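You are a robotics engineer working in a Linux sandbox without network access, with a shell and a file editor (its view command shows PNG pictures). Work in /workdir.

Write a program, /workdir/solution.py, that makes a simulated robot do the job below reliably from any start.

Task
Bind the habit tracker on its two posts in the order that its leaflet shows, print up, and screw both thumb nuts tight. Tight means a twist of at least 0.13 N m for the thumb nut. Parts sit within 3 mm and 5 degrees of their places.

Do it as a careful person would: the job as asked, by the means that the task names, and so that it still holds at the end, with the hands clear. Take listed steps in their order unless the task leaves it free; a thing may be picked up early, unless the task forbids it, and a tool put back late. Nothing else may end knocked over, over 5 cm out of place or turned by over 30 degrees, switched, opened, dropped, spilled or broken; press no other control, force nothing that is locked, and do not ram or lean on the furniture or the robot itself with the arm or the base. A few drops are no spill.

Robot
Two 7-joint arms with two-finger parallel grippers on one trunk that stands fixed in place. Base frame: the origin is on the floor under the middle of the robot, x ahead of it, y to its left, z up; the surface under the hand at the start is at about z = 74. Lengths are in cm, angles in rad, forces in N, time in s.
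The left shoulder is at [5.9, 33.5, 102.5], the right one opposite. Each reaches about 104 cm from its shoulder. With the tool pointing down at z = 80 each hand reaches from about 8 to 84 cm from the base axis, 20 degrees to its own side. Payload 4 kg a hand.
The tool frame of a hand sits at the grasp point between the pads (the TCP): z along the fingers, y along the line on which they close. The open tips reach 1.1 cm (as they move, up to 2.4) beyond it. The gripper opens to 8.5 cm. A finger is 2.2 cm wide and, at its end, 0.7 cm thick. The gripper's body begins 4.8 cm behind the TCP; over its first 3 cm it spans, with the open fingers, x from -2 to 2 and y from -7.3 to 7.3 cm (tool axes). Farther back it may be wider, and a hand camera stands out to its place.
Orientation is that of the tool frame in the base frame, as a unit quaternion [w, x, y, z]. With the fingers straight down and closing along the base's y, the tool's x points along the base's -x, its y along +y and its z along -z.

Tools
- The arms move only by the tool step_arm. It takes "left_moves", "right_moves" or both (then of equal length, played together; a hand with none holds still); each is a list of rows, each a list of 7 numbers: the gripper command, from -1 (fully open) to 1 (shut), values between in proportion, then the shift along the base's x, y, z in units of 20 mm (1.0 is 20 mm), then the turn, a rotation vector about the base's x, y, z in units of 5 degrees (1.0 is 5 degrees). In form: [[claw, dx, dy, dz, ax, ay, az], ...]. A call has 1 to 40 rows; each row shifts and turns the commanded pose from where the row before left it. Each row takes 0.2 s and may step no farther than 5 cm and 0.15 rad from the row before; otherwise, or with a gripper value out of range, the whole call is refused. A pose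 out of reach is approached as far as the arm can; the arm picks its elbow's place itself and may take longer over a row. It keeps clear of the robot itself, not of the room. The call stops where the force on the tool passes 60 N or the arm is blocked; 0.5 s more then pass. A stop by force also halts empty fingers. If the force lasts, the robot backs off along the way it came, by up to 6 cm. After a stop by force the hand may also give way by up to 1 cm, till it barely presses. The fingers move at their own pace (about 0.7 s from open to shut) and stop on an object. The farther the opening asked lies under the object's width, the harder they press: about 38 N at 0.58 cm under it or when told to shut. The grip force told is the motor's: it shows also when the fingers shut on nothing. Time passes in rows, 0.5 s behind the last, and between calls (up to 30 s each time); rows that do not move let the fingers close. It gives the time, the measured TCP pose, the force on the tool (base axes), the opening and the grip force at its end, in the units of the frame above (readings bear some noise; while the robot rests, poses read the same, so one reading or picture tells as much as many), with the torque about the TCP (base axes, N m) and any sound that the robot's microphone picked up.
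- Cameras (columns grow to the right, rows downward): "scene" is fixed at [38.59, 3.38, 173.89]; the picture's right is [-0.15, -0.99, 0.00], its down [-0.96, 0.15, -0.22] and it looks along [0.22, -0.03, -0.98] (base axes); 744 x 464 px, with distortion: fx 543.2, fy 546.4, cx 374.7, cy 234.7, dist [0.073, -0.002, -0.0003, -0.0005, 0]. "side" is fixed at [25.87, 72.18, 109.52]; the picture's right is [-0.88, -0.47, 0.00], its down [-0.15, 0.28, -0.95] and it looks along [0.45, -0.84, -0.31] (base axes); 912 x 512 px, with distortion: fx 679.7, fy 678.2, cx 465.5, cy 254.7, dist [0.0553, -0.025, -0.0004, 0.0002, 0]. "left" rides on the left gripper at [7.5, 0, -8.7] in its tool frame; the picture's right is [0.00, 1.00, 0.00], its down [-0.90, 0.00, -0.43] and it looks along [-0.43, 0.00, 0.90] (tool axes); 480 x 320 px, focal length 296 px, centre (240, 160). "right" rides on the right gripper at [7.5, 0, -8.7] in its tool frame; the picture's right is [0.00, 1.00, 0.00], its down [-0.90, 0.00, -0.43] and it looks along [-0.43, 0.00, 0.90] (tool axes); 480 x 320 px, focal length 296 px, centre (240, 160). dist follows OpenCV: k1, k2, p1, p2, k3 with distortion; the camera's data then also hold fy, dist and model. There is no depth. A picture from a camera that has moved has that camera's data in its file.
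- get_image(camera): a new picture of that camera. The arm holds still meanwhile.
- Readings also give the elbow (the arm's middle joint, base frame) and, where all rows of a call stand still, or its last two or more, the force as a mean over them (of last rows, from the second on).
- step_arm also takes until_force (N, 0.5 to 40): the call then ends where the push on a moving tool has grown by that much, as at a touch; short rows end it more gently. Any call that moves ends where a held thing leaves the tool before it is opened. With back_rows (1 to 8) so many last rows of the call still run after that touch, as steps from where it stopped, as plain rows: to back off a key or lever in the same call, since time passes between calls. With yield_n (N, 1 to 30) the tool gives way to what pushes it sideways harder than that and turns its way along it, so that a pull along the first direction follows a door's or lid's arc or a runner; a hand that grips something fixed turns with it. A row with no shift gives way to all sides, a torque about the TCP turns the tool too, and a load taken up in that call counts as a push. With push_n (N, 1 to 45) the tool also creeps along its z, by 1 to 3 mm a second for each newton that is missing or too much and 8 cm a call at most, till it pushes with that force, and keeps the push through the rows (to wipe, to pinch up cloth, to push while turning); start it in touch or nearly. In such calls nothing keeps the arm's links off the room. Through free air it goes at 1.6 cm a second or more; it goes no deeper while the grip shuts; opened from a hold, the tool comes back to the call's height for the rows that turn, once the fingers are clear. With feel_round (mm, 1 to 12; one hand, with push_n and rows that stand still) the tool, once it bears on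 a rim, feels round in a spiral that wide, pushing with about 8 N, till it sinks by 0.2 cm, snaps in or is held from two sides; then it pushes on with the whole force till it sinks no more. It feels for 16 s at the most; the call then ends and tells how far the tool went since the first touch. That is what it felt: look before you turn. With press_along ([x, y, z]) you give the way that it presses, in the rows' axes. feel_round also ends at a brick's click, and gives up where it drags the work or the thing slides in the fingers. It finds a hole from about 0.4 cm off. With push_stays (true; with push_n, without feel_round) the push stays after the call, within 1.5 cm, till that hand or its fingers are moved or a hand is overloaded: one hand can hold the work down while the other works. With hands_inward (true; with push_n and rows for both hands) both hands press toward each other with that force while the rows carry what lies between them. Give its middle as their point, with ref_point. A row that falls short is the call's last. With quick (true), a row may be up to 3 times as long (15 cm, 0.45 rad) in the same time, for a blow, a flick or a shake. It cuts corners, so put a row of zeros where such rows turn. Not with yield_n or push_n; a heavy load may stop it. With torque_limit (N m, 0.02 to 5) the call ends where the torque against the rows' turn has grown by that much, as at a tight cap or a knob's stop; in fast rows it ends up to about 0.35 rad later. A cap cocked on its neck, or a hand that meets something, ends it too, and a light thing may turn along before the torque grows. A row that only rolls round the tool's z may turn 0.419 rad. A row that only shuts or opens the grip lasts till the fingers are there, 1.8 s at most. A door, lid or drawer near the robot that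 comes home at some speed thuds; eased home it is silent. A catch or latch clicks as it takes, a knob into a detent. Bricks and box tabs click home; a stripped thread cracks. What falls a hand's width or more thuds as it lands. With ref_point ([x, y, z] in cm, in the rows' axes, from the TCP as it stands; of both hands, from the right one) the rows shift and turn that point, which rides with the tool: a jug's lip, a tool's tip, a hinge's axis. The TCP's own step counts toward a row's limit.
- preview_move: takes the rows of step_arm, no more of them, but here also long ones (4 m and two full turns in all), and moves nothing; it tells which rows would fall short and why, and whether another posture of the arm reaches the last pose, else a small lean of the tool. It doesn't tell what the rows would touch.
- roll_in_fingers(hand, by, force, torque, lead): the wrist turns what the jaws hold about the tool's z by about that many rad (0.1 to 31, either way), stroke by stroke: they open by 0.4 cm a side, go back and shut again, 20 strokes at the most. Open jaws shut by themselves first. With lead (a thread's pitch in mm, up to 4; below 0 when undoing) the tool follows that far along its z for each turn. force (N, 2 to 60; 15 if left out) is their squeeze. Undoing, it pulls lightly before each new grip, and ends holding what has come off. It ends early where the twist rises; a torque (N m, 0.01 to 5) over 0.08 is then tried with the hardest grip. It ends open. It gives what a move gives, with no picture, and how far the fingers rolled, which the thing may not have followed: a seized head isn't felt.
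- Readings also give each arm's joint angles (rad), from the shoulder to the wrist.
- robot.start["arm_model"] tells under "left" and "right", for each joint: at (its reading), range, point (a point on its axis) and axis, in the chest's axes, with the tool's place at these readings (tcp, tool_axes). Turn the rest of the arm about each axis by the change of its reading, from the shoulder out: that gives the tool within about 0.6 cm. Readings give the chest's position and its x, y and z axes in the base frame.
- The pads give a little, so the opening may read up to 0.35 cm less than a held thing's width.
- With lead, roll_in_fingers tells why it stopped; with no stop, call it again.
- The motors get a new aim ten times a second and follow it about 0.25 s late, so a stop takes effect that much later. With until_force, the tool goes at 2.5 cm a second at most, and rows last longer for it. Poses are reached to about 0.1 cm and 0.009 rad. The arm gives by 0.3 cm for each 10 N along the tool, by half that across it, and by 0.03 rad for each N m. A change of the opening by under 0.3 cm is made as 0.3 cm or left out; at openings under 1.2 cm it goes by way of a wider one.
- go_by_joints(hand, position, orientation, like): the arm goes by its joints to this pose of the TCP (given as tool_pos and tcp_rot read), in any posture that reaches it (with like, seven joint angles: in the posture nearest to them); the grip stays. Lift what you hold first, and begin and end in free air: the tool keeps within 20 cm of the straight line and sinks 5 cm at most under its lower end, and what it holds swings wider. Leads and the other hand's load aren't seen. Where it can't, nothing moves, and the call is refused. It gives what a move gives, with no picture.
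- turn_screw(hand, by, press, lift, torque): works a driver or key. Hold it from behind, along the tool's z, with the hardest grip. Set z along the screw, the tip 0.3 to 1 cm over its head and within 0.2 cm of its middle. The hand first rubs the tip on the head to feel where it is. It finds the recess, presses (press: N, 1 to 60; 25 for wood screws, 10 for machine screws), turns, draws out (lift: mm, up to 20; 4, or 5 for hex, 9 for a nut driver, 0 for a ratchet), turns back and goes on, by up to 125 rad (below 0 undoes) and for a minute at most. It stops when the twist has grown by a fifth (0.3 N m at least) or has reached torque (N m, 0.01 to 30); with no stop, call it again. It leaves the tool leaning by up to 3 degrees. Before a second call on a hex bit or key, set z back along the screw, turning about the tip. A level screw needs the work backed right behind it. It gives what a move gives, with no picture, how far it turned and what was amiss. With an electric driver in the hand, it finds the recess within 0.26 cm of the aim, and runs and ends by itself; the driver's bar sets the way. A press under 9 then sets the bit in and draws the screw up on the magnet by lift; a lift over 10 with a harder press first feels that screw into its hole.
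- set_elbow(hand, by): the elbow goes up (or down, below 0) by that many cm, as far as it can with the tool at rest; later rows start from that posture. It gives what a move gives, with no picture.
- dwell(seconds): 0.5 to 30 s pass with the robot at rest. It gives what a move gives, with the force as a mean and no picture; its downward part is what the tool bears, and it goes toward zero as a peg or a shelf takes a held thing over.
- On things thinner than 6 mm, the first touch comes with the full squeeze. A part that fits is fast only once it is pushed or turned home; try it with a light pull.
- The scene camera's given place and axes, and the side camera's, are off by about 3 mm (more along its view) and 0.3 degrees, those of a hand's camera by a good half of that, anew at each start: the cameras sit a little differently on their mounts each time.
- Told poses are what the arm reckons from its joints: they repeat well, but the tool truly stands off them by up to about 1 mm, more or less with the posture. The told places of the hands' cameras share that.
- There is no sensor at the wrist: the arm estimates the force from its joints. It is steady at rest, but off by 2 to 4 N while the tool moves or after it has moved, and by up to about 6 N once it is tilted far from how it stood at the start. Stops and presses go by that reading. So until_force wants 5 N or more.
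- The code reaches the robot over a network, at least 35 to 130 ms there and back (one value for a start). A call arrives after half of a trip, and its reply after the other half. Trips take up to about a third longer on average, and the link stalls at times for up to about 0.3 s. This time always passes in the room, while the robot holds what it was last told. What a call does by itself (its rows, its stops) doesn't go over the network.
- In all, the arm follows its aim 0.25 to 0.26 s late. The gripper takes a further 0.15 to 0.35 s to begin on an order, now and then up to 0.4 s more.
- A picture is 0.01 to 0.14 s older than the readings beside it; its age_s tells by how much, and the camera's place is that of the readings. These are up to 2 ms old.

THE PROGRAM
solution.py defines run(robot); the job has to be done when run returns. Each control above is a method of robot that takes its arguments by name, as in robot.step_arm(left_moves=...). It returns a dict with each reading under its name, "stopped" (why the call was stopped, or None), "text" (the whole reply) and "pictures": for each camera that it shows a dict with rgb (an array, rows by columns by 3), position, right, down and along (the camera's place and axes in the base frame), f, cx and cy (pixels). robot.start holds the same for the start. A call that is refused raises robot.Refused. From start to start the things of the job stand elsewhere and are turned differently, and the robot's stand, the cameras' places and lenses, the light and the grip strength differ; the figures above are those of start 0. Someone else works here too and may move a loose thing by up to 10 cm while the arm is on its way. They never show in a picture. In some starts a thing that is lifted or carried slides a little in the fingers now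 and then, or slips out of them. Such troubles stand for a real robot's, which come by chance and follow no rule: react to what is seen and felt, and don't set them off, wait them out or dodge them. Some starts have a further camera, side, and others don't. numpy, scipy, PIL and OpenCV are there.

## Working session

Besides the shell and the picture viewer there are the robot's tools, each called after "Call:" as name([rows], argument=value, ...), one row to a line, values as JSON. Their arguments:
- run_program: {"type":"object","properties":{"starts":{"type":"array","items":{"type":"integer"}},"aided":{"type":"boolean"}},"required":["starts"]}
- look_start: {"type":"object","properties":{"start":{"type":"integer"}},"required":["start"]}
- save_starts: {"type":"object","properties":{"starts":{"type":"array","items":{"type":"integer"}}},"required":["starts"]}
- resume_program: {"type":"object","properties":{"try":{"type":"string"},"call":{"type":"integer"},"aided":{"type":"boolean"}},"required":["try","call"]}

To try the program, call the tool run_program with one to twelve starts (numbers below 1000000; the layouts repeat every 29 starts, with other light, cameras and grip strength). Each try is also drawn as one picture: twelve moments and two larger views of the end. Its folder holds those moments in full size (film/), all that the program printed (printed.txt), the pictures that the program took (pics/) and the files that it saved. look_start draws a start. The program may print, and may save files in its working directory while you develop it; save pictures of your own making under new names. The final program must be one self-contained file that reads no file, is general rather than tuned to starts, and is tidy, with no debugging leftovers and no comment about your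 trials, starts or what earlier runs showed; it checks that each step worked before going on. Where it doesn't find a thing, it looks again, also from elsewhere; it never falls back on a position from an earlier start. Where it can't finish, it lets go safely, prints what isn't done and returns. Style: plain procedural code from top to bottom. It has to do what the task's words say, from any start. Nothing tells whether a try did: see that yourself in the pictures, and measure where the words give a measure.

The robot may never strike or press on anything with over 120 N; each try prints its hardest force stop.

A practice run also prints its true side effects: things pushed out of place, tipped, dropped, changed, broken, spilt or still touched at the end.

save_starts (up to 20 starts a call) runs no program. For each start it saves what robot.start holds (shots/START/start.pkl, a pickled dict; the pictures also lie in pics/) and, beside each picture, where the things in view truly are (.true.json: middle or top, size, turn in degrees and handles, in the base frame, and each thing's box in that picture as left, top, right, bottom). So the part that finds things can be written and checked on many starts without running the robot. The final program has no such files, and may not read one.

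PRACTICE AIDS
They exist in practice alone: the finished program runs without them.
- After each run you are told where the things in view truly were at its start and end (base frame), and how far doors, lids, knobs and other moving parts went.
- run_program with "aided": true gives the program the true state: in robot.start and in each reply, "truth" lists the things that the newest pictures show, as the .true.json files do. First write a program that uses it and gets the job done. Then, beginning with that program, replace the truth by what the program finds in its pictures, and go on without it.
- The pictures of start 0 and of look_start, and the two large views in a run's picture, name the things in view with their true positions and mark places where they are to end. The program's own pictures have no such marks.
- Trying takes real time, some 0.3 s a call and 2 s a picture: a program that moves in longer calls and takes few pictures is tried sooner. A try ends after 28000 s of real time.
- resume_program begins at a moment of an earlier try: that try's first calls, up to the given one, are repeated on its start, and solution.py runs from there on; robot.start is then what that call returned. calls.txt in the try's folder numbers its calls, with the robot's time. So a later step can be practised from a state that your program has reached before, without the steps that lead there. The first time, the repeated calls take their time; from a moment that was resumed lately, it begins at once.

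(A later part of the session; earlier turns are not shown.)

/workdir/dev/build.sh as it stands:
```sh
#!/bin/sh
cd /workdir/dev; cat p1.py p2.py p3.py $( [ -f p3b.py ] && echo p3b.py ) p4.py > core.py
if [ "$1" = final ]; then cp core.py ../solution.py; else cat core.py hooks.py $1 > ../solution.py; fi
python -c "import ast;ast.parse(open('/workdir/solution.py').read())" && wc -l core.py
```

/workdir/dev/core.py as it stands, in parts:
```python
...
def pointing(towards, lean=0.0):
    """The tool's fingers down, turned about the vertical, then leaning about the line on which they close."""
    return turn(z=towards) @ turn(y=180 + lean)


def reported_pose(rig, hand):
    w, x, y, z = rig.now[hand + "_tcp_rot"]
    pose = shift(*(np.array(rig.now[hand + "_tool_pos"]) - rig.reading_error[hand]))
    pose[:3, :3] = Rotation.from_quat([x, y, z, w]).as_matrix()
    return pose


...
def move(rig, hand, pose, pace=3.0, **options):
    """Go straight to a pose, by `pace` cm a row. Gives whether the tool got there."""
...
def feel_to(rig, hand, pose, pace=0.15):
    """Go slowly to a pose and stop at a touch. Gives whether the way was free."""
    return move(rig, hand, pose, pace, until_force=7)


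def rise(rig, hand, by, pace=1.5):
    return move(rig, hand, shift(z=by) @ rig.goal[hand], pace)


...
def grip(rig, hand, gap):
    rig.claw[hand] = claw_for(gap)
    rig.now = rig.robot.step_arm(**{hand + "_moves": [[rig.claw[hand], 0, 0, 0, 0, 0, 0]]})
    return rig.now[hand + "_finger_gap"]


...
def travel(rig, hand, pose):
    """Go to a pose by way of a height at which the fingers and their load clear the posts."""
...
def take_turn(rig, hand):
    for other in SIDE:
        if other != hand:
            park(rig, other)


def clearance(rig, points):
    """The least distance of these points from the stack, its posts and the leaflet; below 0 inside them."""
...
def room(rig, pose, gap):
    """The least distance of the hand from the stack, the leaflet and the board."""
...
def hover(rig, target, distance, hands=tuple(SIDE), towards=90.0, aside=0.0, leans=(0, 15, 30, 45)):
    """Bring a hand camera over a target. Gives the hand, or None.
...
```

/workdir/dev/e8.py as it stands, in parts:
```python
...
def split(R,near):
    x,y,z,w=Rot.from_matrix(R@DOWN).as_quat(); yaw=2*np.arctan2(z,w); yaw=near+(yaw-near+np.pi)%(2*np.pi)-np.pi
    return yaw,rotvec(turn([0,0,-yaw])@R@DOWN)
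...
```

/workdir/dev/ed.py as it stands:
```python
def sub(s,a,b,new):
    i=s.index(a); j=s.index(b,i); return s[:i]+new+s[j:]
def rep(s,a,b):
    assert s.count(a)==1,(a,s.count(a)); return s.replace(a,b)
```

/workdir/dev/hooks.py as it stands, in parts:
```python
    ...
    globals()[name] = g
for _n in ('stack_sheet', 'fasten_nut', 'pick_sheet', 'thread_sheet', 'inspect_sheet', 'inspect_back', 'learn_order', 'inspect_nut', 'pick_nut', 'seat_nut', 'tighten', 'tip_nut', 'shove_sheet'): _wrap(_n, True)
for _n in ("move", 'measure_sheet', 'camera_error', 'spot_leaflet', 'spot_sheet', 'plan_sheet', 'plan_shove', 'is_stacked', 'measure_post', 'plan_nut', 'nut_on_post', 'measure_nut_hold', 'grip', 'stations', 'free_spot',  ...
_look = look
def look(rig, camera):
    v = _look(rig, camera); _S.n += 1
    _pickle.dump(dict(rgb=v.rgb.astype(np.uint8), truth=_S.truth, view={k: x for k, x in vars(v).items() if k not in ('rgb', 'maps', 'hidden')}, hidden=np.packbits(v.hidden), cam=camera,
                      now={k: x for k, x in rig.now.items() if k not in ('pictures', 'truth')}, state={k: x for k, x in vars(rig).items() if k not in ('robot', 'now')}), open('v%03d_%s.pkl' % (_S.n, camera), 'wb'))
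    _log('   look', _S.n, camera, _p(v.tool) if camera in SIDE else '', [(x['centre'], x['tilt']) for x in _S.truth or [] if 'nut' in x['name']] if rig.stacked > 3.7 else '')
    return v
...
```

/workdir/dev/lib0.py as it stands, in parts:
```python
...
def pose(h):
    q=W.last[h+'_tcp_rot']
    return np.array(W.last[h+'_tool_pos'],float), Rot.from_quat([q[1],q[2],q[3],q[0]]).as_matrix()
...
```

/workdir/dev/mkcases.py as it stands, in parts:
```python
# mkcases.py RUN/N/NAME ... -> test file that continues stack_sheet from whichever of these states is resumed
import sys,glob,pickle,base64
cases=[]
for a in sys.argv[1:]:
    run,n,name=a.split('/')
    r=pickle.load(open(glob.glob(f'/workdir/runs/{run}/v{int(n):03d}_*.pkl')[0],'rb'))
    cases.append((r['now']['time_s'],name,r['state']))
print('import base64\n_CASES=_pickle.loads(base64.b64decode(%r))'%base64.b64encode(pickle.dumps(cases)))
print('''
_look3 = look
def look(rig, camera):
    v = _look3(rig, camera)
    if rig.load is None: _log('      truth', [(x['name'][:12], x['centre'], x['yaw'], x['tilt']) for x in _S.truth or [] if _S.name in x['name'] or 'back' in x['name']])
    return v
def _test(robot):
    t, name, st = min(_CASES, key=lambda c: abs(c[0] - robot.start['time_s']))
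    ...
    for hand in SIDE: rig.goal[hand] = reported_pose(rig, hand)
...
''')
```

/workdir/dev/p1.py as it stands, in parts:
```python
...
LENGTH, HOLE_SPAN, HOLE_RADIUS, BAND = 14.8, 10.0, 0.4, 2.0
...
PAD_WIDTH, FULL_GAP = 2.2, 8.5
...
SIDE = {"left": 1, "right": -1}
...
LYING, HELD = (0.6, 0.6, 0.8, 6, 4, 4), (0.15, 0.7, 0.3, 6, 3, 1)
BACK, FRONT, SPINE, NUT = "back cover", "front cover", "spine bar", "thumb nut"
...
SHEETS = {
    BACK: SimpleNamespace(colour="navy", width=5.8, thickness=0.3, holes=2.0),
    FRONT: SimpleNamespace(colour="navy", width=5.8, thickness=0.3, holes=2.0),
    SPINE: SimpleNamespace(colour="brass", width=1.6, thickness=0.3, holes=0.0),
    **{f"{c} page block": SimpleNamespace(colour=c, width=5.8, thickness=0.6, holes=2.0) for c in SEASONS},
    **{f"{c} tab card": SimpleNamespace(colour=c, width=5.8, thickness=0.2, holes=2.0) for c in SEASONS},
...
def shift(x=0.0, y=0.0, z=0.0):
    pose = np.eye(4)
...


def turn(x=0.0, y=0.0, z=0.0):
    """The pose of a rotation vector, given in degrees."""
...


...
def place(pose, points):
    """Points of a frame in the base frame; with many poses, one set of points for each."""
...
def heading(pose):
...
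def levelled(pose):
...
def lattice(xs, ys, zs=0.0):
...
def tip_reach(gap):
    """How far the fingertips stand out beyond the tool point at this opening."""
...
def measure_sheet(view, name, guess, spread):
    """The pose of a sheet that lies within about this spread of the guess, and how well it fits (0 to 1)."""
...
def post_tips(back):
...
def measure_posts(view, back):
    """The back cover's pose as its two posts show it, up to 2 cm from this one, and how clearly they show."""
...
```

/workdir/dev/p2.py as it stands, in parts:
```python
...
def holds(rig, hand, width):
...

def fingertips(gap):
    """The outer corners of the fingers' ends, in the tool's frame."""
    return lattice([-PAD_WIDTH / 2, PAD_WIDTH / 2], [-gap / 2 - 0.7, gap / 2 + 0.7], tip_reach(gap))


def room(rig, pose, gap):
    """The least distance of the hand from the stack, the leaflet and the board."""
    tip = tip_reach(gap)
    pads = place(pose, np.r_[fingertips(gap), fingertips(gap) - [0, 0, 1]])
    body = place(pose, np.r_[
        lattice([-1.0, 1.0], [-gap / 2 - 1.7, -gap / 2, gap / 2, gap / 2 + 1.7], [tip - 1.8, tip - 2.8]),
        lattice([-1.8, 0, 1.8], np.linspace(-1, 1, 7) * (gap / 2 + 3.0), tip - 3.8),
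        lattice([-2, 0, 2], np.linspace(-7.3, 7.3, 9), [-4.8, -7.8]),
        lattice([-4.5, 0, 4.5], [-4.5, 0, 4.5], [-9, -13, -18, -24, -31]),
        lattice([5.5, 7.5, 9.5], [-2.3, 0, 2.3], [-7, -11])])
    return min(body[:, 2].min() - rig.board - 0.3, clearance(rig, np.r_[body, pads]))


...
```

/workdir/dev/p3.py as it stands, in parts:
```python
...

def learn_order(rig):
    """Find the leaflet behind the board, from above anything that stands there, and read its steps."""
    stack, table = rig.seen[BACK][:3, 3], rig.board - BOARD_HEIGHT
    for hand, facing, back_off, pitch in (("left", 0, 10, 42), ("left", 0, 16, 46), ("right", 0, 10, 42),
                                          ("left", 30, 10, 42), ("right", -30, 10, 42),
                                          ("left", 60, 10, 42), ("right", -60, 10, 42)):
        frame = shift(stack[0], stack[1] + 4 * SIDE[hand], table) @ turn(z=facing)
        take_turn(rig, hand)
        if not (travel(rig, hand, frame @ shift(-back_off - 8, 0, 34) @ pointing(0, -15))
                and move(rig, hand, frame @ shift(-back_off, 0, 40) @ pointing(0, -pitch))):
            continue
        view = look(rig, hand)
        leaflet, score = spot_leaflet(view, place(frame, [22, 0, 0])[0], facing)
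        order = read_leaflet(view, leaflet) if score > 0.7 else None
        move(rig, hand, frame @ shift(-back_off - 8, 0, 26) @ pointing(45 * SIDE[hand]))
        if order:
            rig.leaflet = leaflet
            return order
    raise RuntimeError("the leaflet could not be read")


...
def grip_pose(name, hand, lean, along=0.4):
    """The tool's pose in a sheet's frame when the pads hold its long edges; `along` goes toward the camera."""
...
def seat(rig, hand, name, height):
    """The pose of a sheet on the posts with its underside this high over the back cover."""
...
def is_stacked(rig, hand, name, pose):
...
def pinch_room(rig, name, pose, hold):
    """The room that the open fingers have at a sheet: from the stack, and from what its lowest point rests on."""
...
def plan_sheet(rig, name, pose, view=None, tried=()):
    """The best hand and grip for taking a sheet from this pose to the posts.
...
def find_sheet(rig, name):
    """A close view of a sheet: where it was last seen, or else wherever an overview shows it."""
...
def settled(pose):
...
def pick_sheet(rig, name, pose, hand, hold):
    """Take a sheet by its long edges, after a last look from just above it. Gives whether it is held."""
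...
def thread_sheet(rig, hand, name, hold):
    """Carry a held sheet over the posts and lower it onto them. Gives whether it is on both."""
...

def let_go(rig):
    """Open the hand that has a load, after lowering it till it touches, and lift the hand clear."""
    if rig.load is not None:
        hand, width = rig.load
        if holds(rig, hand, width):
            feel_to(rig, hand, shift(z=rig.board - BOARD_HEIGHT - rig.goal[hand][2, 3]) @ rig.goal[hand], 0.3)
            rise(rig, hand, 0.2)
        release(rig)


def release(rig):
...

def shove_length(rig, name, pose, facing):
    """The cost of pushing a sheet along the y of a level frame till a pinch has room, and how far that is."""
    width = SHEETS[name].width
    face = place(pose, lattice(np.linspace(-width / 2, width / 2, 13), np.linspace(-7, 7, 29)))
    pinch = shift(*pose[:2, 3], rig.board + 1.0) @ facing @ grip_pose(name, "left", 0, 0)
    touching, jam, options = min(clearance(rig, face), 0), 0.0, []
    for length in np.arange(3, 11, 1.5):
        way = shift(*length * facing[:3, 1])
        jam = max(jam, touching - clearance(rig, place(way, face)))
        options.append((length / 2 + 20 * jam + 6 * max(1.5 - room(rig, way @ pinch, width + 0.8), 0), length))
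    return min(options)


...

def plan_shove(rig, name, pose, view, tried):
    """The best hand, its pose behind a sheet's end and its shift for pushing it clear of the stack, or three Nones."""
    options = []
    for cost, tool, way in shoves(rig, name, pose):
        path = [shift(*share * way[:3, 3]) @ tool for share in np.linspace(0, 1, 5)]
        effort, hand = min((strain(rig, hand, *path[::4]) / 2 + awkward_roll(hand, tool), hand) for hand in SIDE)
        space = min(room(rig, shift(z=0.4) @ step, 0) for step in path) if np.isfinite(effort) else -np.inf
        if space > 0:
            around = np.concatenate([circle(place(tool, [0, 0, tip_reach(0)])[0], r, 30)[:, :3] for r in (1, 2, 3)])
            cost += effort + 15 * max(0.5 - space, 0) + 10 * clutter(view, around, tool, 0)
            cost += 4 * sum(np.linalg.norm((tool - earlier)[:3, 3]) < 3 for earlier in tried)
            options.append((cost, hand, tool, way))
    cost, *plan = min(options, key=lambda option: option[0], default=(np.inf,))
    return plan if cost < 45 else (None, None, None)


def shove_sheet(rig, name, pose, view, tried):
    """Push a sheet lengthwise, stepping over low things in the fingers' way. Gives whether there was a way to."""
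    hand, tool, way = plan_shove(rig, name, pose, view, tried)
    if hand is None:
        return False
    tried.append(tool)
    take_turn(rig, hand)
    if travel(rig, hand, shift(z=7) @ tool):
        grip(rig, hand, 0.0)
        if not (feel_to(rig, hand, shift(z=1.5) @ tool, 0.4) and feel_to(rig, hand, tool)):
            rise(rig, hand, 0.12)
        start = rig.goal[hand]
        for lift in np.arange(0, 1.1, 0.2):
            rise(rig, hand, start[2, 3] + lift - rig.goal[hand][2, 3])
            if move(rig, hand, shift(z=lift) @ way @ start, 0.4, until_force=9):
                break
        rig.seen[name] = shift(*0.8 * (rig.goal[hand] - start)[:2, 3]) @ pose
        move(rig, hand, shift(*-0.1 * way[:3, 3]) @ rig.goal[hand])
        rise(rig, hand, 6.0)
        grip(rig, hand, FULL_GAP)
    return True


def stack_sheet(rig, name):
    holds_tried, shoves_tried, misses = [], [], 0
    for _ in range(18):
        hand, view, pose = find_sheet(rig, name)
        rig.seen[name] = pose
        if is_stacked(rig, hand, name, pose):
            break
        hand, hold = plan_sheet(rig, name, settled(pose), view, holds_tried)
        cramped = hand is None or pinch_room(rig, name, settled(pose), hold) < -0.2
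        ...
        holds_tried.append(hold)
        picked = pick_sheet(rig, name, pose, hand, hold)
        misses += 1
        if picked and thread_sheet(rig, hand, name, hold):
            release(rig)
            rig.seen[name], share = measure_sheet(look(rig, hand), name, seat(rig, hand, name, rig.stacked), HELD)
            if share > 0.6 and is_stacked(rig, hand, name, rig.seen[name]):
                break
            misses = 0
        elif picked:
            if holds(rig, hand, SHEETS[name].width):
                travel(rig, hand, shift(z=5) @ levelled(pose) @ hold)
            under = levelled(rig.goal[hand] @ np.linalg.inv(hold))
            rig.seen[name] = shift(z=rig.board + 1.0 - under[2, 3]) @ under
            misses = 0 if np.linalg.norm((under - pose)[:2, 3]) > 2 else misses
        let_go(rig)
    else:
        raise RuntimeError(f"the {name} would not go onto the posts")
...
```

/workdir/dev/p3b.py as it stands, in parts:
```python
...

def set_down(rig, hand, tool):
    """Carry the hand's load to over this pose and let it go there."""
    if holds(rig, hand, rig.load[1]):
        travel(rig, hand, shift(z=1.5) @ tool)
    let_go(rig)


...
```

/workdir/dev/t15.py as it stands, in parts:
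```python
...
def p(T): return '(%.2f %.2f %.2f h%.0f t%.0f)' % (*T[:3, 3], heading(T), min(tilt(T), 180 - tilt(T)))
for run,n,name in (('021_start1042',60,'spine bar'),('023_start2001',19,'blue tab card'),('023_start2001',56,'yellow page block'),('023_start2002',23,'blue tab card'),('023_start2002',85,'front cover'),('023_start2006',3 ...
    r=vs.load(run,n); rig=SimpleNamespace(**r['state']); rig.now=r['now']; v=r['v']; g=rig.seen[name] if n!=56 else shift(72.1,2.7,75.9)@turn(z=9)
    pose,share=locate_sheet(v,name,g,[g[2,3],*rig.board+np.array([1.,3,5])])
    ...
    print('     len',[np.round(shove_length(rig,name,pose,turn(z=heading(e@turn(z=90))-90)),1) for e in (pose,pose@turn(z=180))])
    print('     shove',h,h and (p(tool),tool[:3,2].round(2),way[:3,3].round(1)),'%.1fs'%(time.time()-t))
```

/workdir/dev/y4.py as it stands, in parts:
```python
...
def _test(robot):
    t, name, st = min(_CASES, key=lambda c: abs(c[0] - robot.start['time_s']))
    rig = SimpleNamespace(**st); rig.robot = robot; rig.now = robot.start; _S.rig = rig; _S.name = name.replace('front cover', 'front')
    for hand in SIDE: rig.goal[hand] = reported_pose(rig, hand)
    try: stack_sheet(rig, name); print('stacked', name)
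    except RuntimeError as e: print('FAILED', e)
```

```bash
cd /workdir/dev; cat > /tmp/e.py <<'E'
from ed import *
s=open('p3.py').read()
s=rep(s,'def learn_order','''def recheck_posts(rig):
    """Look with each hand whether the posts still stand where they did, as the board may have been pushed."""
    for hand in SIDE:
        for distance, leans in ((14, (0, 15, 30)), (16, (15, 30))):
            back = rig.back[hand]
            if hover(rig, post_tips(back).mean(0), distance, [hand], 180 + SIDE[hand] * heading(back), leans=leans):
                fresh, clearness = measure_posts(look(rig, hand), back)
                if clearness > 0.7:
                    if abs(post_tips(fresh) - post_tips(back)).max() > 0.18:
                        rig.seen[BACK] = rig.back[hand] = fresh
                    break


def learn_order''')
s=sub(s,'def shove_length','def plan_shove','''def shove_length(rig, name, pose, ahead, longest):
    """The cost of pushing a sheet in this direction till a pinch has room, and how far that is."""
    width = SHEETS[name].width
    face = place(pose, lattice(np.linspace(-width / 2, width / 2, 13), np.linspace(-7, 7, 29)))
    pinch = shift(*pose[:2, 3], rig.board + 1.0) @ turn(z=heading(pose @ turn(z=90)) - 90) @ grip_pose(name, "left", 0, 0)
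    touching, jam, options = min(clearance(rig, face), 0), 0.0, []
    for length in np.arange(3, longest + 1, 1.5):
        way = shift(*length * ahead)
        jam = max(jam, touching - clearance(rig, place(way, face)))
        options.append((length / 2 + 20 * jam + 6 * max(1.5 - room(rig, way @ pinch, width + 0.8), 0), length))
    return min(options)


def shoves(rig, name, pose):
    """Ways to push an edge of a sheet with the side of the shut fingers: the cost, the tool's pose, its shift.

    The fingers overhang a long edge, so that a leaning sheet slides rather than tips over.
    """
    sheet = SHEETS[name]
    lowest = min(rig.board, pose[2, 3] - sheet.thickness)
    for quarter in range(4):
        endwise = quarter % 2 == 1
        across, deep = (sheet.width, LENGTH) if endwise else (LENGTH, sheet.width)
        edge = pose @ turn(z=90 * quarter) @ shift(-deep / 2, 0, -sheet.thickness - 0.3)
        facing = turn(z=heading(pose @ turn(z=90)) + 90 * (quarter - 1))
        cost, length = shove_length(rig, name, pose, facing[:3, 0], 10.5 if endwise else 4.5)
        start = 2.0 if endwise else 0.8
        for slant, roll, towards in lattice([0, 15, 30] if endwise else [15, 30], [0, 12, -12, 22, -22], [0, 180]):
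            tool = turn(x=roll) @ turn(y=slant) @ pointing(towards) @ shift(z=-tip_reach(0))
            toe = place(turn(x=roll) @ turn(y=slant), [PAD_WIDTH / 2, -0.3 * np.sign(roll), 0])[0]
            for share in np.linspace(-0.42, 0.42, 7):
                x, y, z = place(edge, [0, share * across, 0])[0]
                yield (cost + slant / 10 + abs(roll) / 8 + 10 * abs(share),
                       shift(x, y, max(z, lowest)) @ facing @ shift(-start) @ shift(*-toe) @ tool,
                       shift(*(length + start) * facing[:3, 0]))


''')
s=rep(s,'min(room(rig, shift(z=0.4) @ step, 0) for step in path)','min(room(rig, shift(z=0.2) @ step, 0) for step in path)')
s=rep(s,'its pose behind a sheet\'s end and its shift for pushing it clear of the stack','its pose behind a sheet and its shift for pushing that clear of the stack')
s=sub(s,'def shove_sheet','def stack_sheet','''def shove_sheet(rig, name, pose, view, tried):
    """Push a sheet aside, stepping over low things in the fingers' way. Gives whether there was a way to."""
    hand, tool, way = plan_shove(rig, name, pose, view, tried)
    if hand is None:
        return False
    tried.append(tool)
    take_turn(rig, hand)
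    if not travel(rig, hand, shift(z=7) @ tool):
        return True
    grip(rig, hand, 0.0)
    if feel_to(rig, hand, shift(z=1.2) @ tool, 0.4):
        feel_to(rig, hand, shift(z=-0.5) @ tool, 0.1)
        start = reported_pose(rig, hand)
        for lift in (0.08, 0.35, 0.65):
            rise(rig, hand, start[2, 3] + lift - rig.goal[hand][2, 3])
            if move(rig, hand, shift(z=lift) @ way @ start, 0.25, until_force=6):
                break
        rig.seen[name] = shift(*0.7 * (rig.goal[hand] - start)[:2, 3]) @ pose
        move(rig, hand, shift(*-0.1 * way[:3, 3]) @ rig.goal[hand])
    rise(rig, hand, tool[2, 3] + 7 - rig.goal[hand][2, 3])
    grip(rig, hand, FULL_GAP)
    recheck_posts(rig)
    return True


''')
s=rep(s,'''            misses = 0
        elif picked:''','''            misses = 0
        elif picked:''')
s=rep(s,'''        let_go(rig)
    else:
        raise RuntimeError(f"the {name} would not go onto the posts")''','''        let_go(rig)
        if picked:
            recheck_posts(rig)
    else:
        raise RuntimeError(f"the {name} would not go onto the posts")''')
open('p3.py','w').write(s)
s=open('p3b.py').read()
s=rep(s,'''            set_down(rig, hand, tool)
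            continue
        release(rig)''','''            set_down(rig, hand, tool)
            recheck_posts(rig)
            continue
        release(rig)''')
open('p3b.py','w').write(s)
s=open('t15.py').read()
s='\n'.join(l for l in s.split('\n') if "'     len'" not in l)
s=s.replace("('023_start2003',93,'spine bar')","('023_start2003',93,'spine bar'),('032_start2002',7,'front cover'),('032_start2002',3,'front cover'),('030_start1042',6,'spine bar')")
open('t15.py','w').write(s)
s=open('hooks.py').read()
s=s.replace("'measure_post', ","'measure_post', 'measure_posts', ").replace("'shove_sheet'","'shove_sheet', 'recheck_posts'")
open('hooks.py','w').write(s)
E
PYTHONPATH=. python /tmp/e.py; ./build.sh; grep -B3 "inspect_sheet -> \[[lr]" ../runs/032*/log.txt | grep -E "look|inspect" | head; grep -E "look |inspect_sheet ->" ../runs/032*/log.txt | head -12 | cut -c1-100;  grep -E "look |inspect_sheet ->" ../runs/030*/log.txt | head -12 | cut -c1-100
```

```text
1647 core.py
 600.4 c2    inspect_sheet -> [right _ (62.81 -2.35 77.31 h-0.6 t28.0)]
 624.0 c14    inspect_sheet -> [right _ (62.00 -2.26 77.33 h-0.1 t54.6)]
 658.4 c28    inspect_sheet -> [left _ (62.02 7.85 76.95 h7.7 t35.4)]
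 676.6 c39    inspect_sheet -> [left _ (62.04 7.74 76.88 h7.9 t35.2)]
 695.6 c50    inspect_sheet -> [left _ (62.03 7.81 76.94 h7.6 t35.3)]
 742.2 c74    inspect_sheet -> [left _ (61.86 8.29 76.94 h9.2 t34.9)]
 761.1 c85    inspect_sheet -> [left _ (61.86 8.22 76.89 h8.6 t34.8)]
 780.0 c96    inspect_sheet -> [left _ (61.86 8.24 76.99 h9.0 t35.1)]
 798.9 c107    inspect_sheet -> [left _ (61.85 8.22 76.90 h8.6 t35.0)]
 844.8 c130    inspect_sheet -> [left _ (61.41 9.16 76.95 h10.1 t34.8)]
 600.4 c2    look 1 right (67.76 -3.05 91.06 h89.9 t0.7) 
 600.4 c2    inspect_sheet -> [right _ (62.81 -2.35 77.31 h-0.6 t28.0)]
 607.7 c5    look 2 right (62.31 -2.01 82.35 h89.8 t27.8) 
 624.0 c14    look 3 right (62.70 -3.10 92.48 h89.4 t0.0) 
 624.0 c14    inspect_sheet -> [right _ (62.00 -2.26 77.33 h-0.1 t54.6)]
 658.4 c28    look 4 left (61.89 8.52 92.45 h-90.3 t0.7) 
 658.4 c28    inspect_sheet -> [left _ (62.02 7.85 76.95 h7.7 t35.4)]
 665.9 c31    look 5 left (61.34 7.89 82.11 h-91.6 t38.2) 
 676.6 c39    look 6 left (61.84 8.54 92.05 h-82.8 t0.0) 
 676.6 c39    inspect_sheet -> [left _ (62.04 7.74 76.88 h7.9 t35.2)]
 684.3 c42    look 7 left (61.44 6.86 81.87 h-91.5 t38.4) 
 695.6 c50    look 8 left (61.90 8.59 92.00 h-82.5 t0.0) 
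 353.1 c2    look 1 right (68.07 -6.89 90.37 h90.1 t15.1) 
 353.1 c2    inspect_sheet -> [right _ (63.34 -2.41 75.12 h0.3 t11.3)]
 393.6 c21    look 2 left (63.33 8.36 90.33 h-89.6 t0.0) 
 399.8 c23    look 3 left (63.96 7.71 95.15 h0.4 t0.0) 
 399.8 c23    inspect_sheet -> [left _ (63.08 0.58 74.81 h0.6 t4.4)]
 436.8 c39    look 4 left (62.99 10.16 90.01 h-89.6 t0.2) 
 441.0 c41    look 5 left (63.62 9.35 94.78 h0.7 t0.0) 
 441.0 c41    inspect_sheet -> [left _ (63.01 0.66 74.63 h0.6 t6.5)]
 446.6 c44    look 6 left (63.17 0.87 80.40 h-87.5 t17.6) 
 454.4 c51    look 7 left (62.97 1.51 90.32 h-89.6 t0.3) 
 454.4 c51    inspect_sheet -> [left _ (63.02 0.81 75.10 h0.4 t0.7)]
 489.6 c66    look 8 left (63.01 10.40 90.18 h-89.5 t0.3) 
```

```bash
cd /workdir/dev; sed -i "s/('032_start2002',7,/('032_start2002',4,/; s/('030_start1042',6,/('030_start1042',7,/; s/g=rig.seen\[name\] if n!=56 else/g=rig.seen[name] if n!=56 else/" t15.py; sed -i "s/print('     shove',h,h and (p(tool),/print('     shove',h,h and (p(tool),place(tool,[0,0,2.42])[0].round(1),/" t15.py; python t15.py | sed 's/np.float64//;s/array//g'
```

```text
021_start1042 60 spine bar (63.35 -2.40 75.14 h0 t10) 1.00 back (67.95 -2.26 75.03 h-0 t0) 3.5 left ('(0.00 0.23 1.73 h-90 t15)', (-0.98))
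     shove left ('(62.67 -12.91 77.18 h-90 t22)', ([ 63.6, -12.9,  74.9]), ([ 0.37,  0.  , -0.93]), ([-0.1, 12.5,  0. ])) 1.4s
023_start2001 19 blue tab card (66.38 -5.71 75.82 h-1 t0) 0.95 back (67.74 -2.14 75.13 h-0 t0) 0.6 right ('(0.00 3.09 1.38 h90 t15)', (0.06))
     shove right ('(64.33 4.83 77.68 h89 t22)', ([65.2,  4.8, 75.4]), ([ 0.37, -0.01, -0.93]), ([-0.2, -9.5,  0. ])) 1.3s
023_start2001 56 yellow page block (72.32 3.21 78.22 h2 t50) 1.00 back (67.74 -2.14 75.13 h-0 t0) 1.5999999999999999 None None
     shove right ('(73.07 -7.32 80.88 h99 t12)', ([73.6, -7.2, 78.5]), ([ 0.21,  0.03, -0.98]), ([-1.3,  7.9,  0. ])) 1.0s
023_start2002 23 blue tab card (64.51 -10.00 75.92 h-0 t16) 0.99 back (67.77 -2.28 75.08 h-0 t0) 0.6 right ('(0.00 -1.91 1.38 h90 t15)', (0.16))
     shove right ('(63.16 0.51 77.40 h90 t0)', ([63.2,  0.5, 75. ]), ([-0., -0., -1.]), ([-0. , -6.5,  0. ])) 1.5s
023_start2002 85 front cover (62.79 -2.33 77.34 h-1 t28) 0.84 back (67.77 -2.28 75.08 h-0 t0) 3.2 left ('(0.00 0.11 1.28 h-90 t15)', (0.19))
     shove right ('(63.00 -12.83 79.12 h90 t0)', ([ 63. , -12.8,  76.7]), ([-0., -0., -1.]), ([ 0.1, 12.5,  0. ])) 1.9s
023_start2006 38 orange tab card (67.65 -10.39 76.00 h-8 t21) 0.98 back (62.97 -2.23 75.09 h-0 t0) 1.4 right ('(0.00 -2.24 1.45 h90 t25)', (-0.12))
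     shove right ('(70.42 -0.86 77.59 h82 t15)', ([70.5, -0.2, 75.3]), ([ 0.04,  0.26, -0.97]), ([-1. , -6.4,  0. ])) 1.7s
023_start2003 93 spine bar (66.10 -2.49 78.56 h-1 t0) 0.94 back (68.01 -2.35 75.04 h-0 t0) 3.5 right ('(0.00 -0.23 1.73 h90 t15)', (-0.28))
     shove None None 1.5s
032_start2002 4 front cover (62.02 7.85 76.95 h8 t35) 0.82 back (67.77 -2.28 75.08 h-0 t0) 3.2 left ('(0.00 0.11 1.28 h-90 t15)', (-0.14))
     shove right ('(65.94 8.36 80.76 h7 t15)', ([66.6,  8.4, 78.4]), ([ 0.26,  0.03, -0.97]), ([-3.8, -0.5,  0. ])) 2.1s
032_start2002 3 front cover (62.00 -2.26 77.33 h-0 t55) 0.97 back (67.77 -2.28 75.08 h-0 t0) 3.2 left ('(0.00 0.11 1.28 h-90 t15)', (-0.98))
     shove right ('(62.61 -12.75 79.33 h91 t0)', ([ 62.6, -12.8,  76.9]), ([ 0., -0., -1.]), ([-0.1, 12.5,  0. ])) 1.8s
030_start1042 7 spine bar (63.02 0.81 75.10 h0 t0) 1.00 back (67.95 -2.26 75.03 h-0 t0) 3.5 left ('(0.00 0.23 1.73 h-90 t15)', (-0.96))
     shove left ('(62.45 -9.70 77.16 h-90 t22)', ([63.4, -9.7, 74.9]), ([ 0.37,  0.  , -0.93]), ([-0.1, 11. ,  0. ])) 1.7s
```

```bash
cd /workdir/dev; cat > /tmp/e.py <<'E'
from ed import *
s=open('p2.py').read()
s=sub(s,'def fingertips','def room','''def fingertips(gap):
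    """The corners of the fingers' ends, in the tool's frame."""
    return lattice([-PAD_WIDTH / 2, PAD_WIDTH / 2], np.outer([-1, 1], [gap / 2, gap / 2 + 0.7]).ravel(), tip_reach(gap))


''')
open('p2.py','w').write(s)
s=open('p3.py').read()
s=s[:s.index('def stack_sheet')]+'''def deliver_sheet(rig, name, pose, hand, hold):
    """Put a held sheet onto the posts, or else back where it lay. Gives whether it is seen to lie on the stack."""
    if thread_sheet(rig, hand, name, hold):
        release(rig)
        rig.seen[name], share = measure_sheet(look(rig, hand), name, seat(rig, hand, name, rig.stacked), HELD)
        return share > 0.6 and is_stacked(rig, hand, name, rig.seen[name])
    if holds(rig, hand, SHEETS[name].width):
        travel(rig, hand, shift(z=5) @ levelled(pose) @ hold)
    under = levelled(rig.goal[hand] @ np.linalg.inv(hold))
    rig.seen[name] = shift(z=rig.board + 1.0 - under[2, 3]) @ under
    let_go(rig)
    return False


def stack_sheet(rig, name):
    """Get a sheet onto the posts. One that has fallen where the fingers get no hold is pushed aside first."""
    holds_tried, shoves_tried, history = [], [], []
    while len(history) < 18:
        hand, view, pose = find_sheet(rig, name)
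        rig.seen[name] = pose
        if is_stacked(rig, hand, name, pose):
            return
        hand, hold = plan_sheet(rig, name, settled(pose), view, holds_tried)
        cramped = hand is None or abs(pose[2, 0]) > 0.4 or pinch_room(rig, name, settled(pose), hold) < -0.2
        stuck = history[-2:] == ["miss"] * 2 or cramped and (hand is None or history[-2:] != ["shove"] * 2)
        if stuck and shove_sheet(rig, name, settled(pose), view, shoves_tried):
            history.append("shove")
            continue
        if hand is None:
            raise RuntimeError(f"the {name} lies out of reach")
        holds_tried.append(hold)
        if not pick_sheet(rig, name, pose, hand, hold):
            history.append("miss")
            let_go(rig)
        elif deliver_sheet(rig, name, pose, hand, hold):
            return
        else:
            history.append("carry")
            recheck_posts(rig)
    raise RuntimeError(f"the {name} would not go onto the posts")
'''
open('p3.py','w').write(s)
s=open('p4.py').read()
s=rep(s,'''            stack_sheet(rig, name)
''','''            stack_sheet(rig, name)
            rig.stacked += SHEETS[name].thickness
''')
open('p4.py','w').write(s)
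E
PYTHONPATH=. python /tmp/e.py; ./build.sh y4.py; cat > lg.sh <<'E'
#!/bin/sh
grep -E "truth|!!|plan_shove|measure_posts|pick_sheet ->|thread_sheet ->|inspect_sheet -> .None|Error|File" /workdir/runs/$1*/log.txt | sed 's/(right hand)//;s/(left hand)//;s/elbow.*//;s/tracker back/back/' | cut -c1-200 | uniq -f2 | head -${2:-40}
E
chmod +x lg.sh
```

```text
1653 core.py
```

Call:
resume_program(try="021_start1042", call=246, aided=true)

```text
start 1042: the program ran to its end; ended at 981 s after 305 calls; force stops 0; side effects: none; picture: runs/034_start1042/film.png
truly, at the start (base frame, cm): blue page block middle [67.8, 18.6, 75.9], turned -90.0 degrees; blue tab card middle [59.0, -23.8, 75.7], turned -90.0 degrees; orange page block middle [50.2, 18.6, 75.9], turned -90.0 degrees; orange tab card middle [76.6, -23.8, 75.7], turned -90.0 degrees; yellow page block middle [76.6, 18.6, 75.9], turned -90.0 degrees; yellow tab card middle [50.2, -23.8, 75.7], turned -90.0 degrees; green page block middle [59.0, 18.6, 75.9], turned -90.0 degrees; green tab card middle [67.8, -23.8, 75.7], turned -90.0 degrees; starry front cover middle [50.9, -2.4, 75.7], turned -90.0 degrees; spine bar middle [58.4, -2.4, 75.7], turned -90.0 degrees; thumb nut middle [61.2, 7.7, 75.4], turned 152.0 degrees; thumb nut middle [78.8, -9.5, 75.4], turned -55.0 degrees; binding project board middle [63.4, -2.4, 74.8], turned -90.0 degrees; tracker back cover middle [67.9, -2.4, 77.3], turned -90.0 degrees
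truly, at the end (base frame, cm): blue page block middle [68.1, -2.5, 75.4], turned -90.0 degrees; blue tab card middle [68.1, -2.9, 75.8], turned -90.0 degrees; orange page block middle [67.9, -2.5, 76.2], turned -90.0 degrees; orange tab card middle [68.0, -2.8, 76.6], turned -90.0 degrees; yellow page block middle [67.9, -2.5, 76.9], turned -90.0 degrees; yellow tab card middle [67.9, -2.8, 77.3], turned -90.0 degrees; green page block middle [68.0, -2.4, 77.7], turned -89.0 degrees; green tab card middle [67.9, -2.8, 78.1], turned -90.0 degrees; starry front cover middle [68.0, -2.3, 78.4], turned -89.0 degrees; spine bar middle [57.5, 1.1, 75.6], turned 0.0 degrees; thumb nut middle [47.5, 1.9, 75.4], turned -113.0 degrees; thumb nut middle [78.8, -9.5, 75.4], turned -55.0 degrees; tracker back cover middle [68.0, -2.4, 77.3], turned -90.0 degrees; binding project board middle [63.4, -2.4, 74.8], turned -90.0 degrees; binding leaflet middle [96.4, -9.6, 87.3], turned -84.0 degrees
FAILED the spine bar would not go onto the posts
```

```bash
cd /workdir/dev; ./lg.sh 034
```

```text
 353.1 c2       truth [('spine bar', [63.3, -2.5, 75.1], -90.0, 11), ('back', [67.9, -2.4, 77.3], -90.0, 0)]
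 353.1 c2    plan_shove spine bar (63.34 -2.41 75.13 h0.3 t11.2) -> [left (62.65 -12.92 77.18 h-89.8 t22.0) (-0.05 12.50 0.00 h0.0 t0.0)]
 376.0 c9 !! move left to (62.65 -12.92 76.68 h-89.8 t22.0) at (62.77 -12.80 77.24 h-89.5 t21.9) row 18 : TOUCH [0.8, 2.0, 1.9] gap 0.0 
 395.4 c17       truth [('spine bar', [63.0, 7.8, 74.9], -90.0, 0), ('back', [67.9, -2.4, 77.3], -90.0, 0)]
 395.4 c17    measure_posts (67.77 -2.51 75.22 h-0.1 t0.0) -> [(67.82 -2.48 75.22 h-0.1 t0.0) 0.84]
 403.8 c20       truth [('spine bar', [63.0, 7.8, 74.9], -90.0, 0), ('back', [67.9, -2.4, 77.3], -90.0, 0)]
 403.8 c20    measure_posts (67.96 -2.25 75.04 h-0.1 t0.0) -> [(68.00 -2.37 75.04 h-0.2 t0.0) 0.84]
 413.0 c24       truth [('spine bar', [63.0, 7.8, 74.9], -90.0, 0), ('back', [67.9, -2.4, 77.3], -90.0, 0)]
 428.1 c32 !! move left to (62.91 7.06 76.77 h-89.5 t15.0) at (62.90 7.38 78.63 h-89.4 t15.4) row 5 : TOUCH [0.6, 0.1, 2.8] gap 2.47 
 428.1 c32    pick_sheet -> False
 432.7 c37       truth [('spine bar', [63.0, 7.8, 74.9], -90.0, 0), ('back', [67.9, -2.4, 77.3], -90.0, 0)]
 447.0 c45 !! move left to (62.88 9.76 76.75 h-89.4 t15.0) at (62.96 10.13 78.07 h-89.4 t15.2) row 6 : TOUCH [1.5, 2.0, 1.1] gap 2.43 
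 447.0 c45    pick_sheet -> False
 451.9 c50       truth [('spine bar', [63.0, 7.8, 74.9], -90.0, 0), ('back', [67.9, -2.4, 77.3], -90.0, 0)]
 455.6 c52    plan_shove spine bar (62.98 7.76 75.09 h1.0 t0.0) -> [right (65.01 7.79 77.41 h1.0 t15.0) (-5.30 -0.10 0.00 h0.0 t0.0)]
 479.3 c59 !! move right to (59.82 7.55 77.45 h0.3 t15.4) at (61.83 7.54 77.38 h0.3 t15.3) row 15 : TOUCH [-0.5, 0.8, -0.2] gap 0.0 
 493.9 c67       truth [('spine bar', [60.0, 7.7, 74.9], -80.0, 0), ('back', [67.9, -2.4, 77.3], -90.0, 0)]
 493.9 c67    measure_posts (67.77 -2.51 75.22 h-0.1 t0.0) -> [(67.84 -2.45 75.22 h-0.2 t0.0) 0.84]
 502.5 c70       truth [('spine bar', [60.0, 7.7, 74.9], -80.0, 0), ('back', [67.9, -2.4, 77.3], -90.0, 0)]
 502.5 c70    measure_posts (67.96 -2.25 75.04 h-0.1 t0.0) -> [(67.98 -2.34 75.04 h-0.2 t0.0) 0.82]
 509.1 c73       truth [('spine bar', [60.0, 7.7, 74.9], -80.0, 0), ('back', [67.9, -2.4, 77.3], -90.0, 0)]
 519.6 c79 !! move left to (60.34 7.81 77.13 h-76.2 t18.3) at (60.66 7.94 78.11 h-76.3 t18.2) row 8 : TOUCH [0.7, 0.7, 1.0] gap 2.47 
 519.6 c79    pick_sheet -> False
 524.7 c84       truth [('spine bar', [60.0, 7.7, 74.9], -80.0, 0), ('back', [67.9, -2.4, 77.3], -90.0, 0)]
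 538.9 c90 !! move left to (60.39 8.83 77.13 h-74.8 t24.1) at (60.63 9.09 77.85 h-74.8 t23.4) row 9 : TOUCH [0.3, 1.4, -0.3] gap 2.51 
 540.8 c92    pick_sheet -> False
 547.2 c97       truth [('spine bar', [60.0, 7.7, 74.9], -80.0, 0), ('back', [67.9, -2.4, 77.3], -90.0, 0)]
 547.2 c97    plan_shove spine bar (59.87 7.60 75.41 h10.9 t9.8) -> [right (61.77 8.00 77.45 h10.1 t15.0) (-3.74 -0.67 0.00 h0.0 t0.0)]
 584.8 c111       truth [('spine bar', [57.5, 6.8, 74.9], -57.0, 0), ('back', [67.9, -2.4, 77.3], -90.0, 0)]
 584.8 c111    measure_posts (67.77 -2.51 75.22 h-0.1 t0.0) -> [(67.83 -2.49 75.22 h-0.3 t0.0) 0.82]
 592.8 c114       truth [('spine bar', [57.5, 6.8, 74.9], -57.0, 0), ('back', [67.9, -2.4, 77.3], -90.0, 0)]
 592.8 c114    measure_posts (67.96 -2.25 75.04 h-0.1 t0.0) -> [(68.01 -2.39 75.04 h-0.0 t0.0) 0.83]
 599.6 c117       truth [('spine bar', [57.5, 6.8, 74.9], -57.0, 0), ('back', [67.9, -2.4, 77.3], -90.0, 0)]
 615.1 c125 !! move left to (58.36 5.27 76.76 h-56.7 t15.0) at (58.26 5.44 77.45 h-56.8 t15.0) row 9 : TOUCH [0.8, 1.8, -1.7] gap 2.51 
 617.7 c127    pick_sheet -> True
 623.6 c130 !! move left to (70.15 -4.46 84.90 h-89.7 t11.5) at (68.27 -3.02 84.81 h-85.1 t11.5)  [0.7, 1.6, -0.9] gap 1.6 
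 623.6 c130    thread_sheet -> False
 632.4 c133 !! move left to (58.53 5.39 74.03 h-55.7 t15.0) at (58.65 5.35 77.52 h-55.4 t14.9) row 18 : TOUCH [0.2, 2.6, 0.2] gap 1.6 
 640.6 c139       truth [('spine bar', [57.8, 6.7, 74.9], -54.0, 0), ('back', [67.9, -2.4, 77.3], -90.0, 0)]
 640.6 c139    measure_posts (67.77 -2.51 75.22 h-0.1 t0.0) -> [(67.83 -2.47 75.22 h-0.3 t0.0) 0.81]
```

```bash
cd /workdir/dev; ./lg.sh 034 100 | tail -n +41 | grep -v measure_posts | cut -c1-170; grep -E "look |plan_sheet.*\[[lr]" ../runs/034*/log.txt | sed -n 4,24p | cut -c1-140; python vs.py 034 3 0.9 4 5 7 11 12 18
```

```text
 648.5 c142       truth [('spine bar', [57.8, 6.7, 74.9], -54.0, 0), ('back', [67.9, -2.4, 77.3], -90.0, 0)]
 655.0 c145       truth [('spine bar', [57.8, 6.7, 74.9], -54.0, 0), ('back', [67.9, -2.4, 77.3], -90.0, 0)]
 663.6 c151 !! move left to (58.10 6.10 76.73 h-54.2 t15.0) at (58.40 6.10 78.54 h-54.3 t15.5) row 6 : TOUCH [0.9, 2.0, -0.5] gap 2.51 
 663.6 c151    pick_sheet -> False
 669.2 c156       truth [('spine bar', [57.8, 6.7, 74.9], -54.0, 0), ('back', [67.9, -2.4, 77.3], -90.0, 0)]
 677.0 c161 !! move left to (57.52 6.91 78.18 h-54.2 t25.0) at (57.59 6.87 78.68 h-54.1 t25.3) row 6 : TOUCH [1.3, 2.7, 0.9] gap 2.51 
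 677.0 c161    pick_sheet -> False
 682.0 c166       truth [('spine bar', [57.8, 6.7, 74.9], -54.0, 0), ('back', [67.9, -2.4, 77.3], -90.0, 0)]
 690.7 c168    plan_shove spine bar (57.80 6.70 75.11 h36.1 t5.5) -> [right (58.18 9.53 77.43 h36.2 t15.0) (-3.07 -2.25 0.00 h0.0 t0.0)]
 710.3 c173 !! move right to (58.18 9.53 76.93 h36.2 t15.0) at (58.29 9.47 77.42 h36.3 t15.0) row 18 : TOUCH [-1.5, 0.2, 1.2] gap 0.0 
 729.1 c182       truth [('spine bar', [55.9, 4.9, 74.9], -33.0, 0), ('back', [67.9, -2.4, 77.3], -90.0, 0)]
 738.2 c185       truth [('spine bar', [55.9, 4.9, 74.9], -33.0, 0), ('back', [67.9, -2.4, 77.3], -90.0, 0)]
 745.8 c188       truth [('spine bar', [55.9, 4.9, 74.9], -33.0, 0), ('back', [67.9, -2.4, 77.3], -90.0, 0)]
 754.3 c194 !! move left to (55.65 5.10 76.75 h-32.0 t15.6) at (55.35 5.31 78.42 h-31.9 t15.9) row 4 : TOUCH [0.8, 3.1, 2.0] gap 2.47 
 754.3 c194    pick_sheet -> False
 759.9 c199       truth [('spine bar', [55.9, 4.9, 74.9], -33.0, 0), ('back', [67.9, -2.4, 77.3], -90.0, 0)]
 767.8 c204 !! move left to (54.75 5.51 78.17 h-33.1 t25.0) at (54.83 5.38 78.50 h-32.7 t25.3) row 6 : TOUCH [1.6, 2.1, 2.9] gap 2.47 
 767.8 c204    pick_sheet -> False
 773.2 c209       truth [('spine bar', [55.9, 4.9, 74.9], -33.0, 0), ('back', [67.9, -2.4, 77.3], -90.0, 0)]
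 773.2 c209    plan_shove spine bar (55.78 4.84 75.08 h56.9 t0.0) -> [right (56.89 6.54 77.41 h56.9 t15.0) (-2.08 -3.18 0.00 h0.0 t0.0)]
 792.3 c214 !! move right to (56.89 6.54 76.91 h56.9 t15.0) at (56.98 6.57 77.35 h56.7 t14.8) row 18 : TOUCH [-0.3, 1.1, 0.0] gap 0.0 
 796.9 c216 !! move right to (54.91 3.39 77.43 h56.7 t14.8) at (55.06 4.00 77.42 h56.9 t15.3) row 16 : TOUCH [0.0, 3.9, -0.7] gap 0.0 
 810.8 c224       truth [('spine bar', [54.7, 2.6, 74.9], -8.0, 0), ('back', [67.9, -2.4, 77.3], -90.0, 0)]
 819.2 c227       truth [('spine bar', [54.7, 2.6, 74.9], -8.0, 0), ('back', [67.9, -2.4, 77.3], -90.0, 0)]
 826.9 c230       truth [('spine bar', [54.7, 2.6, 74.9], -8.0, 0), ('back', [67.9, -2.4, 77.3], -90.0, 0)]
 836.6 c236 !! move left to (53.40 2.71 76.74 h-7.9 t15.0) at (53.24 2.76 77.56 h-7.8 t14.7) row 8 : TOUCH [0.4, 4.2, 0.9] gap 2.51 
 838.5 c238    pick_sheet -> False
 844.1 c243       truth [('spine bar', [54.7, 2.6, 74.9], -8.0, 0), ('back', [67.9, -2.4, 77.3], -90.0, 0)]
 853.4 c249 !! move left to (52.60 2.81 76.76 h-8.0 t15.0) at (52.49 2.89 77.58 h-8.1 t15.0) row 9 : TOUCH [1.3, 2.9, 1.3] gap 2.47 
 855.3 c251    pick_sheet -> True
 859.3 c254 !! move left to (69.78 1.16 84.38 h-90.7 t46.9) at (61.40 2.01 83.94 h-50.4 t31.5) row 8 : the held thing left the tool [1.4, 1.9, -0.1] gap 0.76 
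 859.3 c254    thread_sheet -> False
 866.0 c259       truth [('spine bar', [58.4, 2.5, 75.5], -30.0, 35), ('back', [68.0, -2.4, 77.3], -90.0, 0)]
 873.7 c262       truth [('spine bar', [58.4, 2.5, 75.5], -30.0, 35), ('back', [68.0, -2.4, 77.3], -90.0, 0)]
 883.0 c266       truth [('spine bar', [58.4, 2.5, 75.5], -30.0, 35), ('back', [68.0, -2.4, 77.3], -90.0, 0)]
 883.0 c266    plan_shove spine bar (58.22 2.48 75.46 h59.9 t33.2) -> [right (59.01 3.84 77.45 h60.4 t15.0) (-1.88 -3.30 0.00 h0.0 t0.0)]
 905.9 c273 !! move right to (57.16 0.50 77.42 h60.5 t15.1) at (58.04 2.27 77.60 h60.7 t15.5) row 10 : TOUCH [-0.7, 0.6, -0.1] gap 0.0 
 908.2 c275 !! move right to (57.16 0.50 77.69 h60.5 t15.1) at (57.87 2.03 77.72 h60.5 t15.3) row 5 : TOUCH [-1.3, 2.7, 0.1] gap 0.0 
 910.3 c277 !! move right to (57.16 0.50 77.99 h60.5 t15.1) at (57.85 1.95 78.02 h60.5 t15.2) row 4 : TOUCH [-0.1, 3.3, -0.4] gap 0.0 
 921.4 c283       truth [('spine bar', [57.5, 1.1, 75.6], 0.0, 79), ('back', [68.0, -2.4, 77.3], -90.0, 0)]
 929.9 c286       truth [('spine bar', [57.5, 1.1, 75.6], 0.0, 79), ('back', [68.0, -2.4, 77.3], -90.0, 0)]
 937.9 c289       truth [('spine bar', [57.5, 1.1, 75.6], 0.0, 79), ('back', [68.0, -2.4, 77.3], -90.0, 0)]
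 942.9 c291    plan_shove spine bar (56.85 2.87 82.23 h-75.9 t54.8) -> [left (56.72 5.06 85.15 h-87.8 t15.0) (0.15 -3.80 -0.00 h0.0 t0.0)]
 973.3 c302       truth [('spine bar', [57.5, 1.1, 75.6], 0.0, 79), ('back', [68.0, -2.4, 77.3], -90.0, 0)]
 981.3 c305       truth [('spine bar', [57.5, 1.1, 75.6], 0.0, 79), ('back', [68.0, -2.4, 77.3], -90.0, 0)]
 395.4 c17    look 2 left (66.10 -2.57 84.71 h-0.1 t0.1) 
 403.8 c20    look 3 right (66.25 -2.42 84.65 h0.2 t0.0) 
 403.8 c20    plan_sheet spine bar (63.30 6.34 75.13 h0.3 t0.0) -> [left (0.00 0.23 1.73 h-90.0 t15.0)]
 413.0 c24    look 4 left (63.35 7.20 90.23 h-89.6 t0.4) 
 413.0 c24    plan_sheet spine bar (63.30 6.34 75.13 h0.3 t0.0) -> [left (0.00 0.23 1.73 h-90.0 t15.0)]
 417.4 c26    look 5 left (63.98 6.35 95.12 h0.5 t0.3) 
 417.4 c26    plan_sheet spine bar (62.97 7.81 75.16 h1.5 t4.1) -> [left (0.00 -0.67 1.73 h-90.0 t15.0)]
 422.8 c29    look 6 left (62.87 7.10 81.06 h-89.9 t17.5) 
 428.1 c32    plan_sheet spine bar (62.90 7.73 75.04 h0.5 t0.0) -> [left (0.00 0.23 1.73 h-90.0 t15.0)]
 432.7 c37    look 7 left (62.84 8.61 90.19 h-89.6 t0.2) 
 432.7 c37    plan_sheet spine bar (62.90 7.73 75.04 h0.5 t0.0) -> [left (0.00 0.23 1.73 h-90.0 t15.0)]
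 436.2 c39    look 8 left (63.60 7.85 95.13 h0.8 t0.4) 
 436.2 c39    plan_sheet spine bar (62.94 7.76 75.06 h0.8 t0.0) -> [left (0.00 2.03 1.73 h-90.0 t15.0)]
 441.6 c42    look 9 left (62.86 9.73 80.76 h-89.4 t14.7) 
 447.0 c45    plan_sheet spine bar (62.90 7.72 75.02 h0.6 t0.0) -> [left (0.00 0.23 1.73 h-90.0 t15.0)]
 451.9 c50    look 10 left (62.77 8.53 90.19 h-89.3 t0.6) 
 451.9 c50    plan_sheet spine bar (62.90 7.72 75.02 h0.6 t0.0) -> [left (0.00 0.23 1.73 h-90.0 t15.0)]
 455.6 c52    look 11 left (63.56 7.73 95.15 h0.5 t0.3) 
 455.6 c52    plan_sheet spine bar (62.98 7.76 75.09 h1.0 t0.0) -> [left (0.00 0.23 1.73 h-90.0 t15.0)]
 493.9 c67    look 12 left (66.21 -2.63 84.63 h-0.4 t0.7) 
 502.5 c70    look 13 right (66.18 -2.24 84.45 h-0.5 t0.0) 
```

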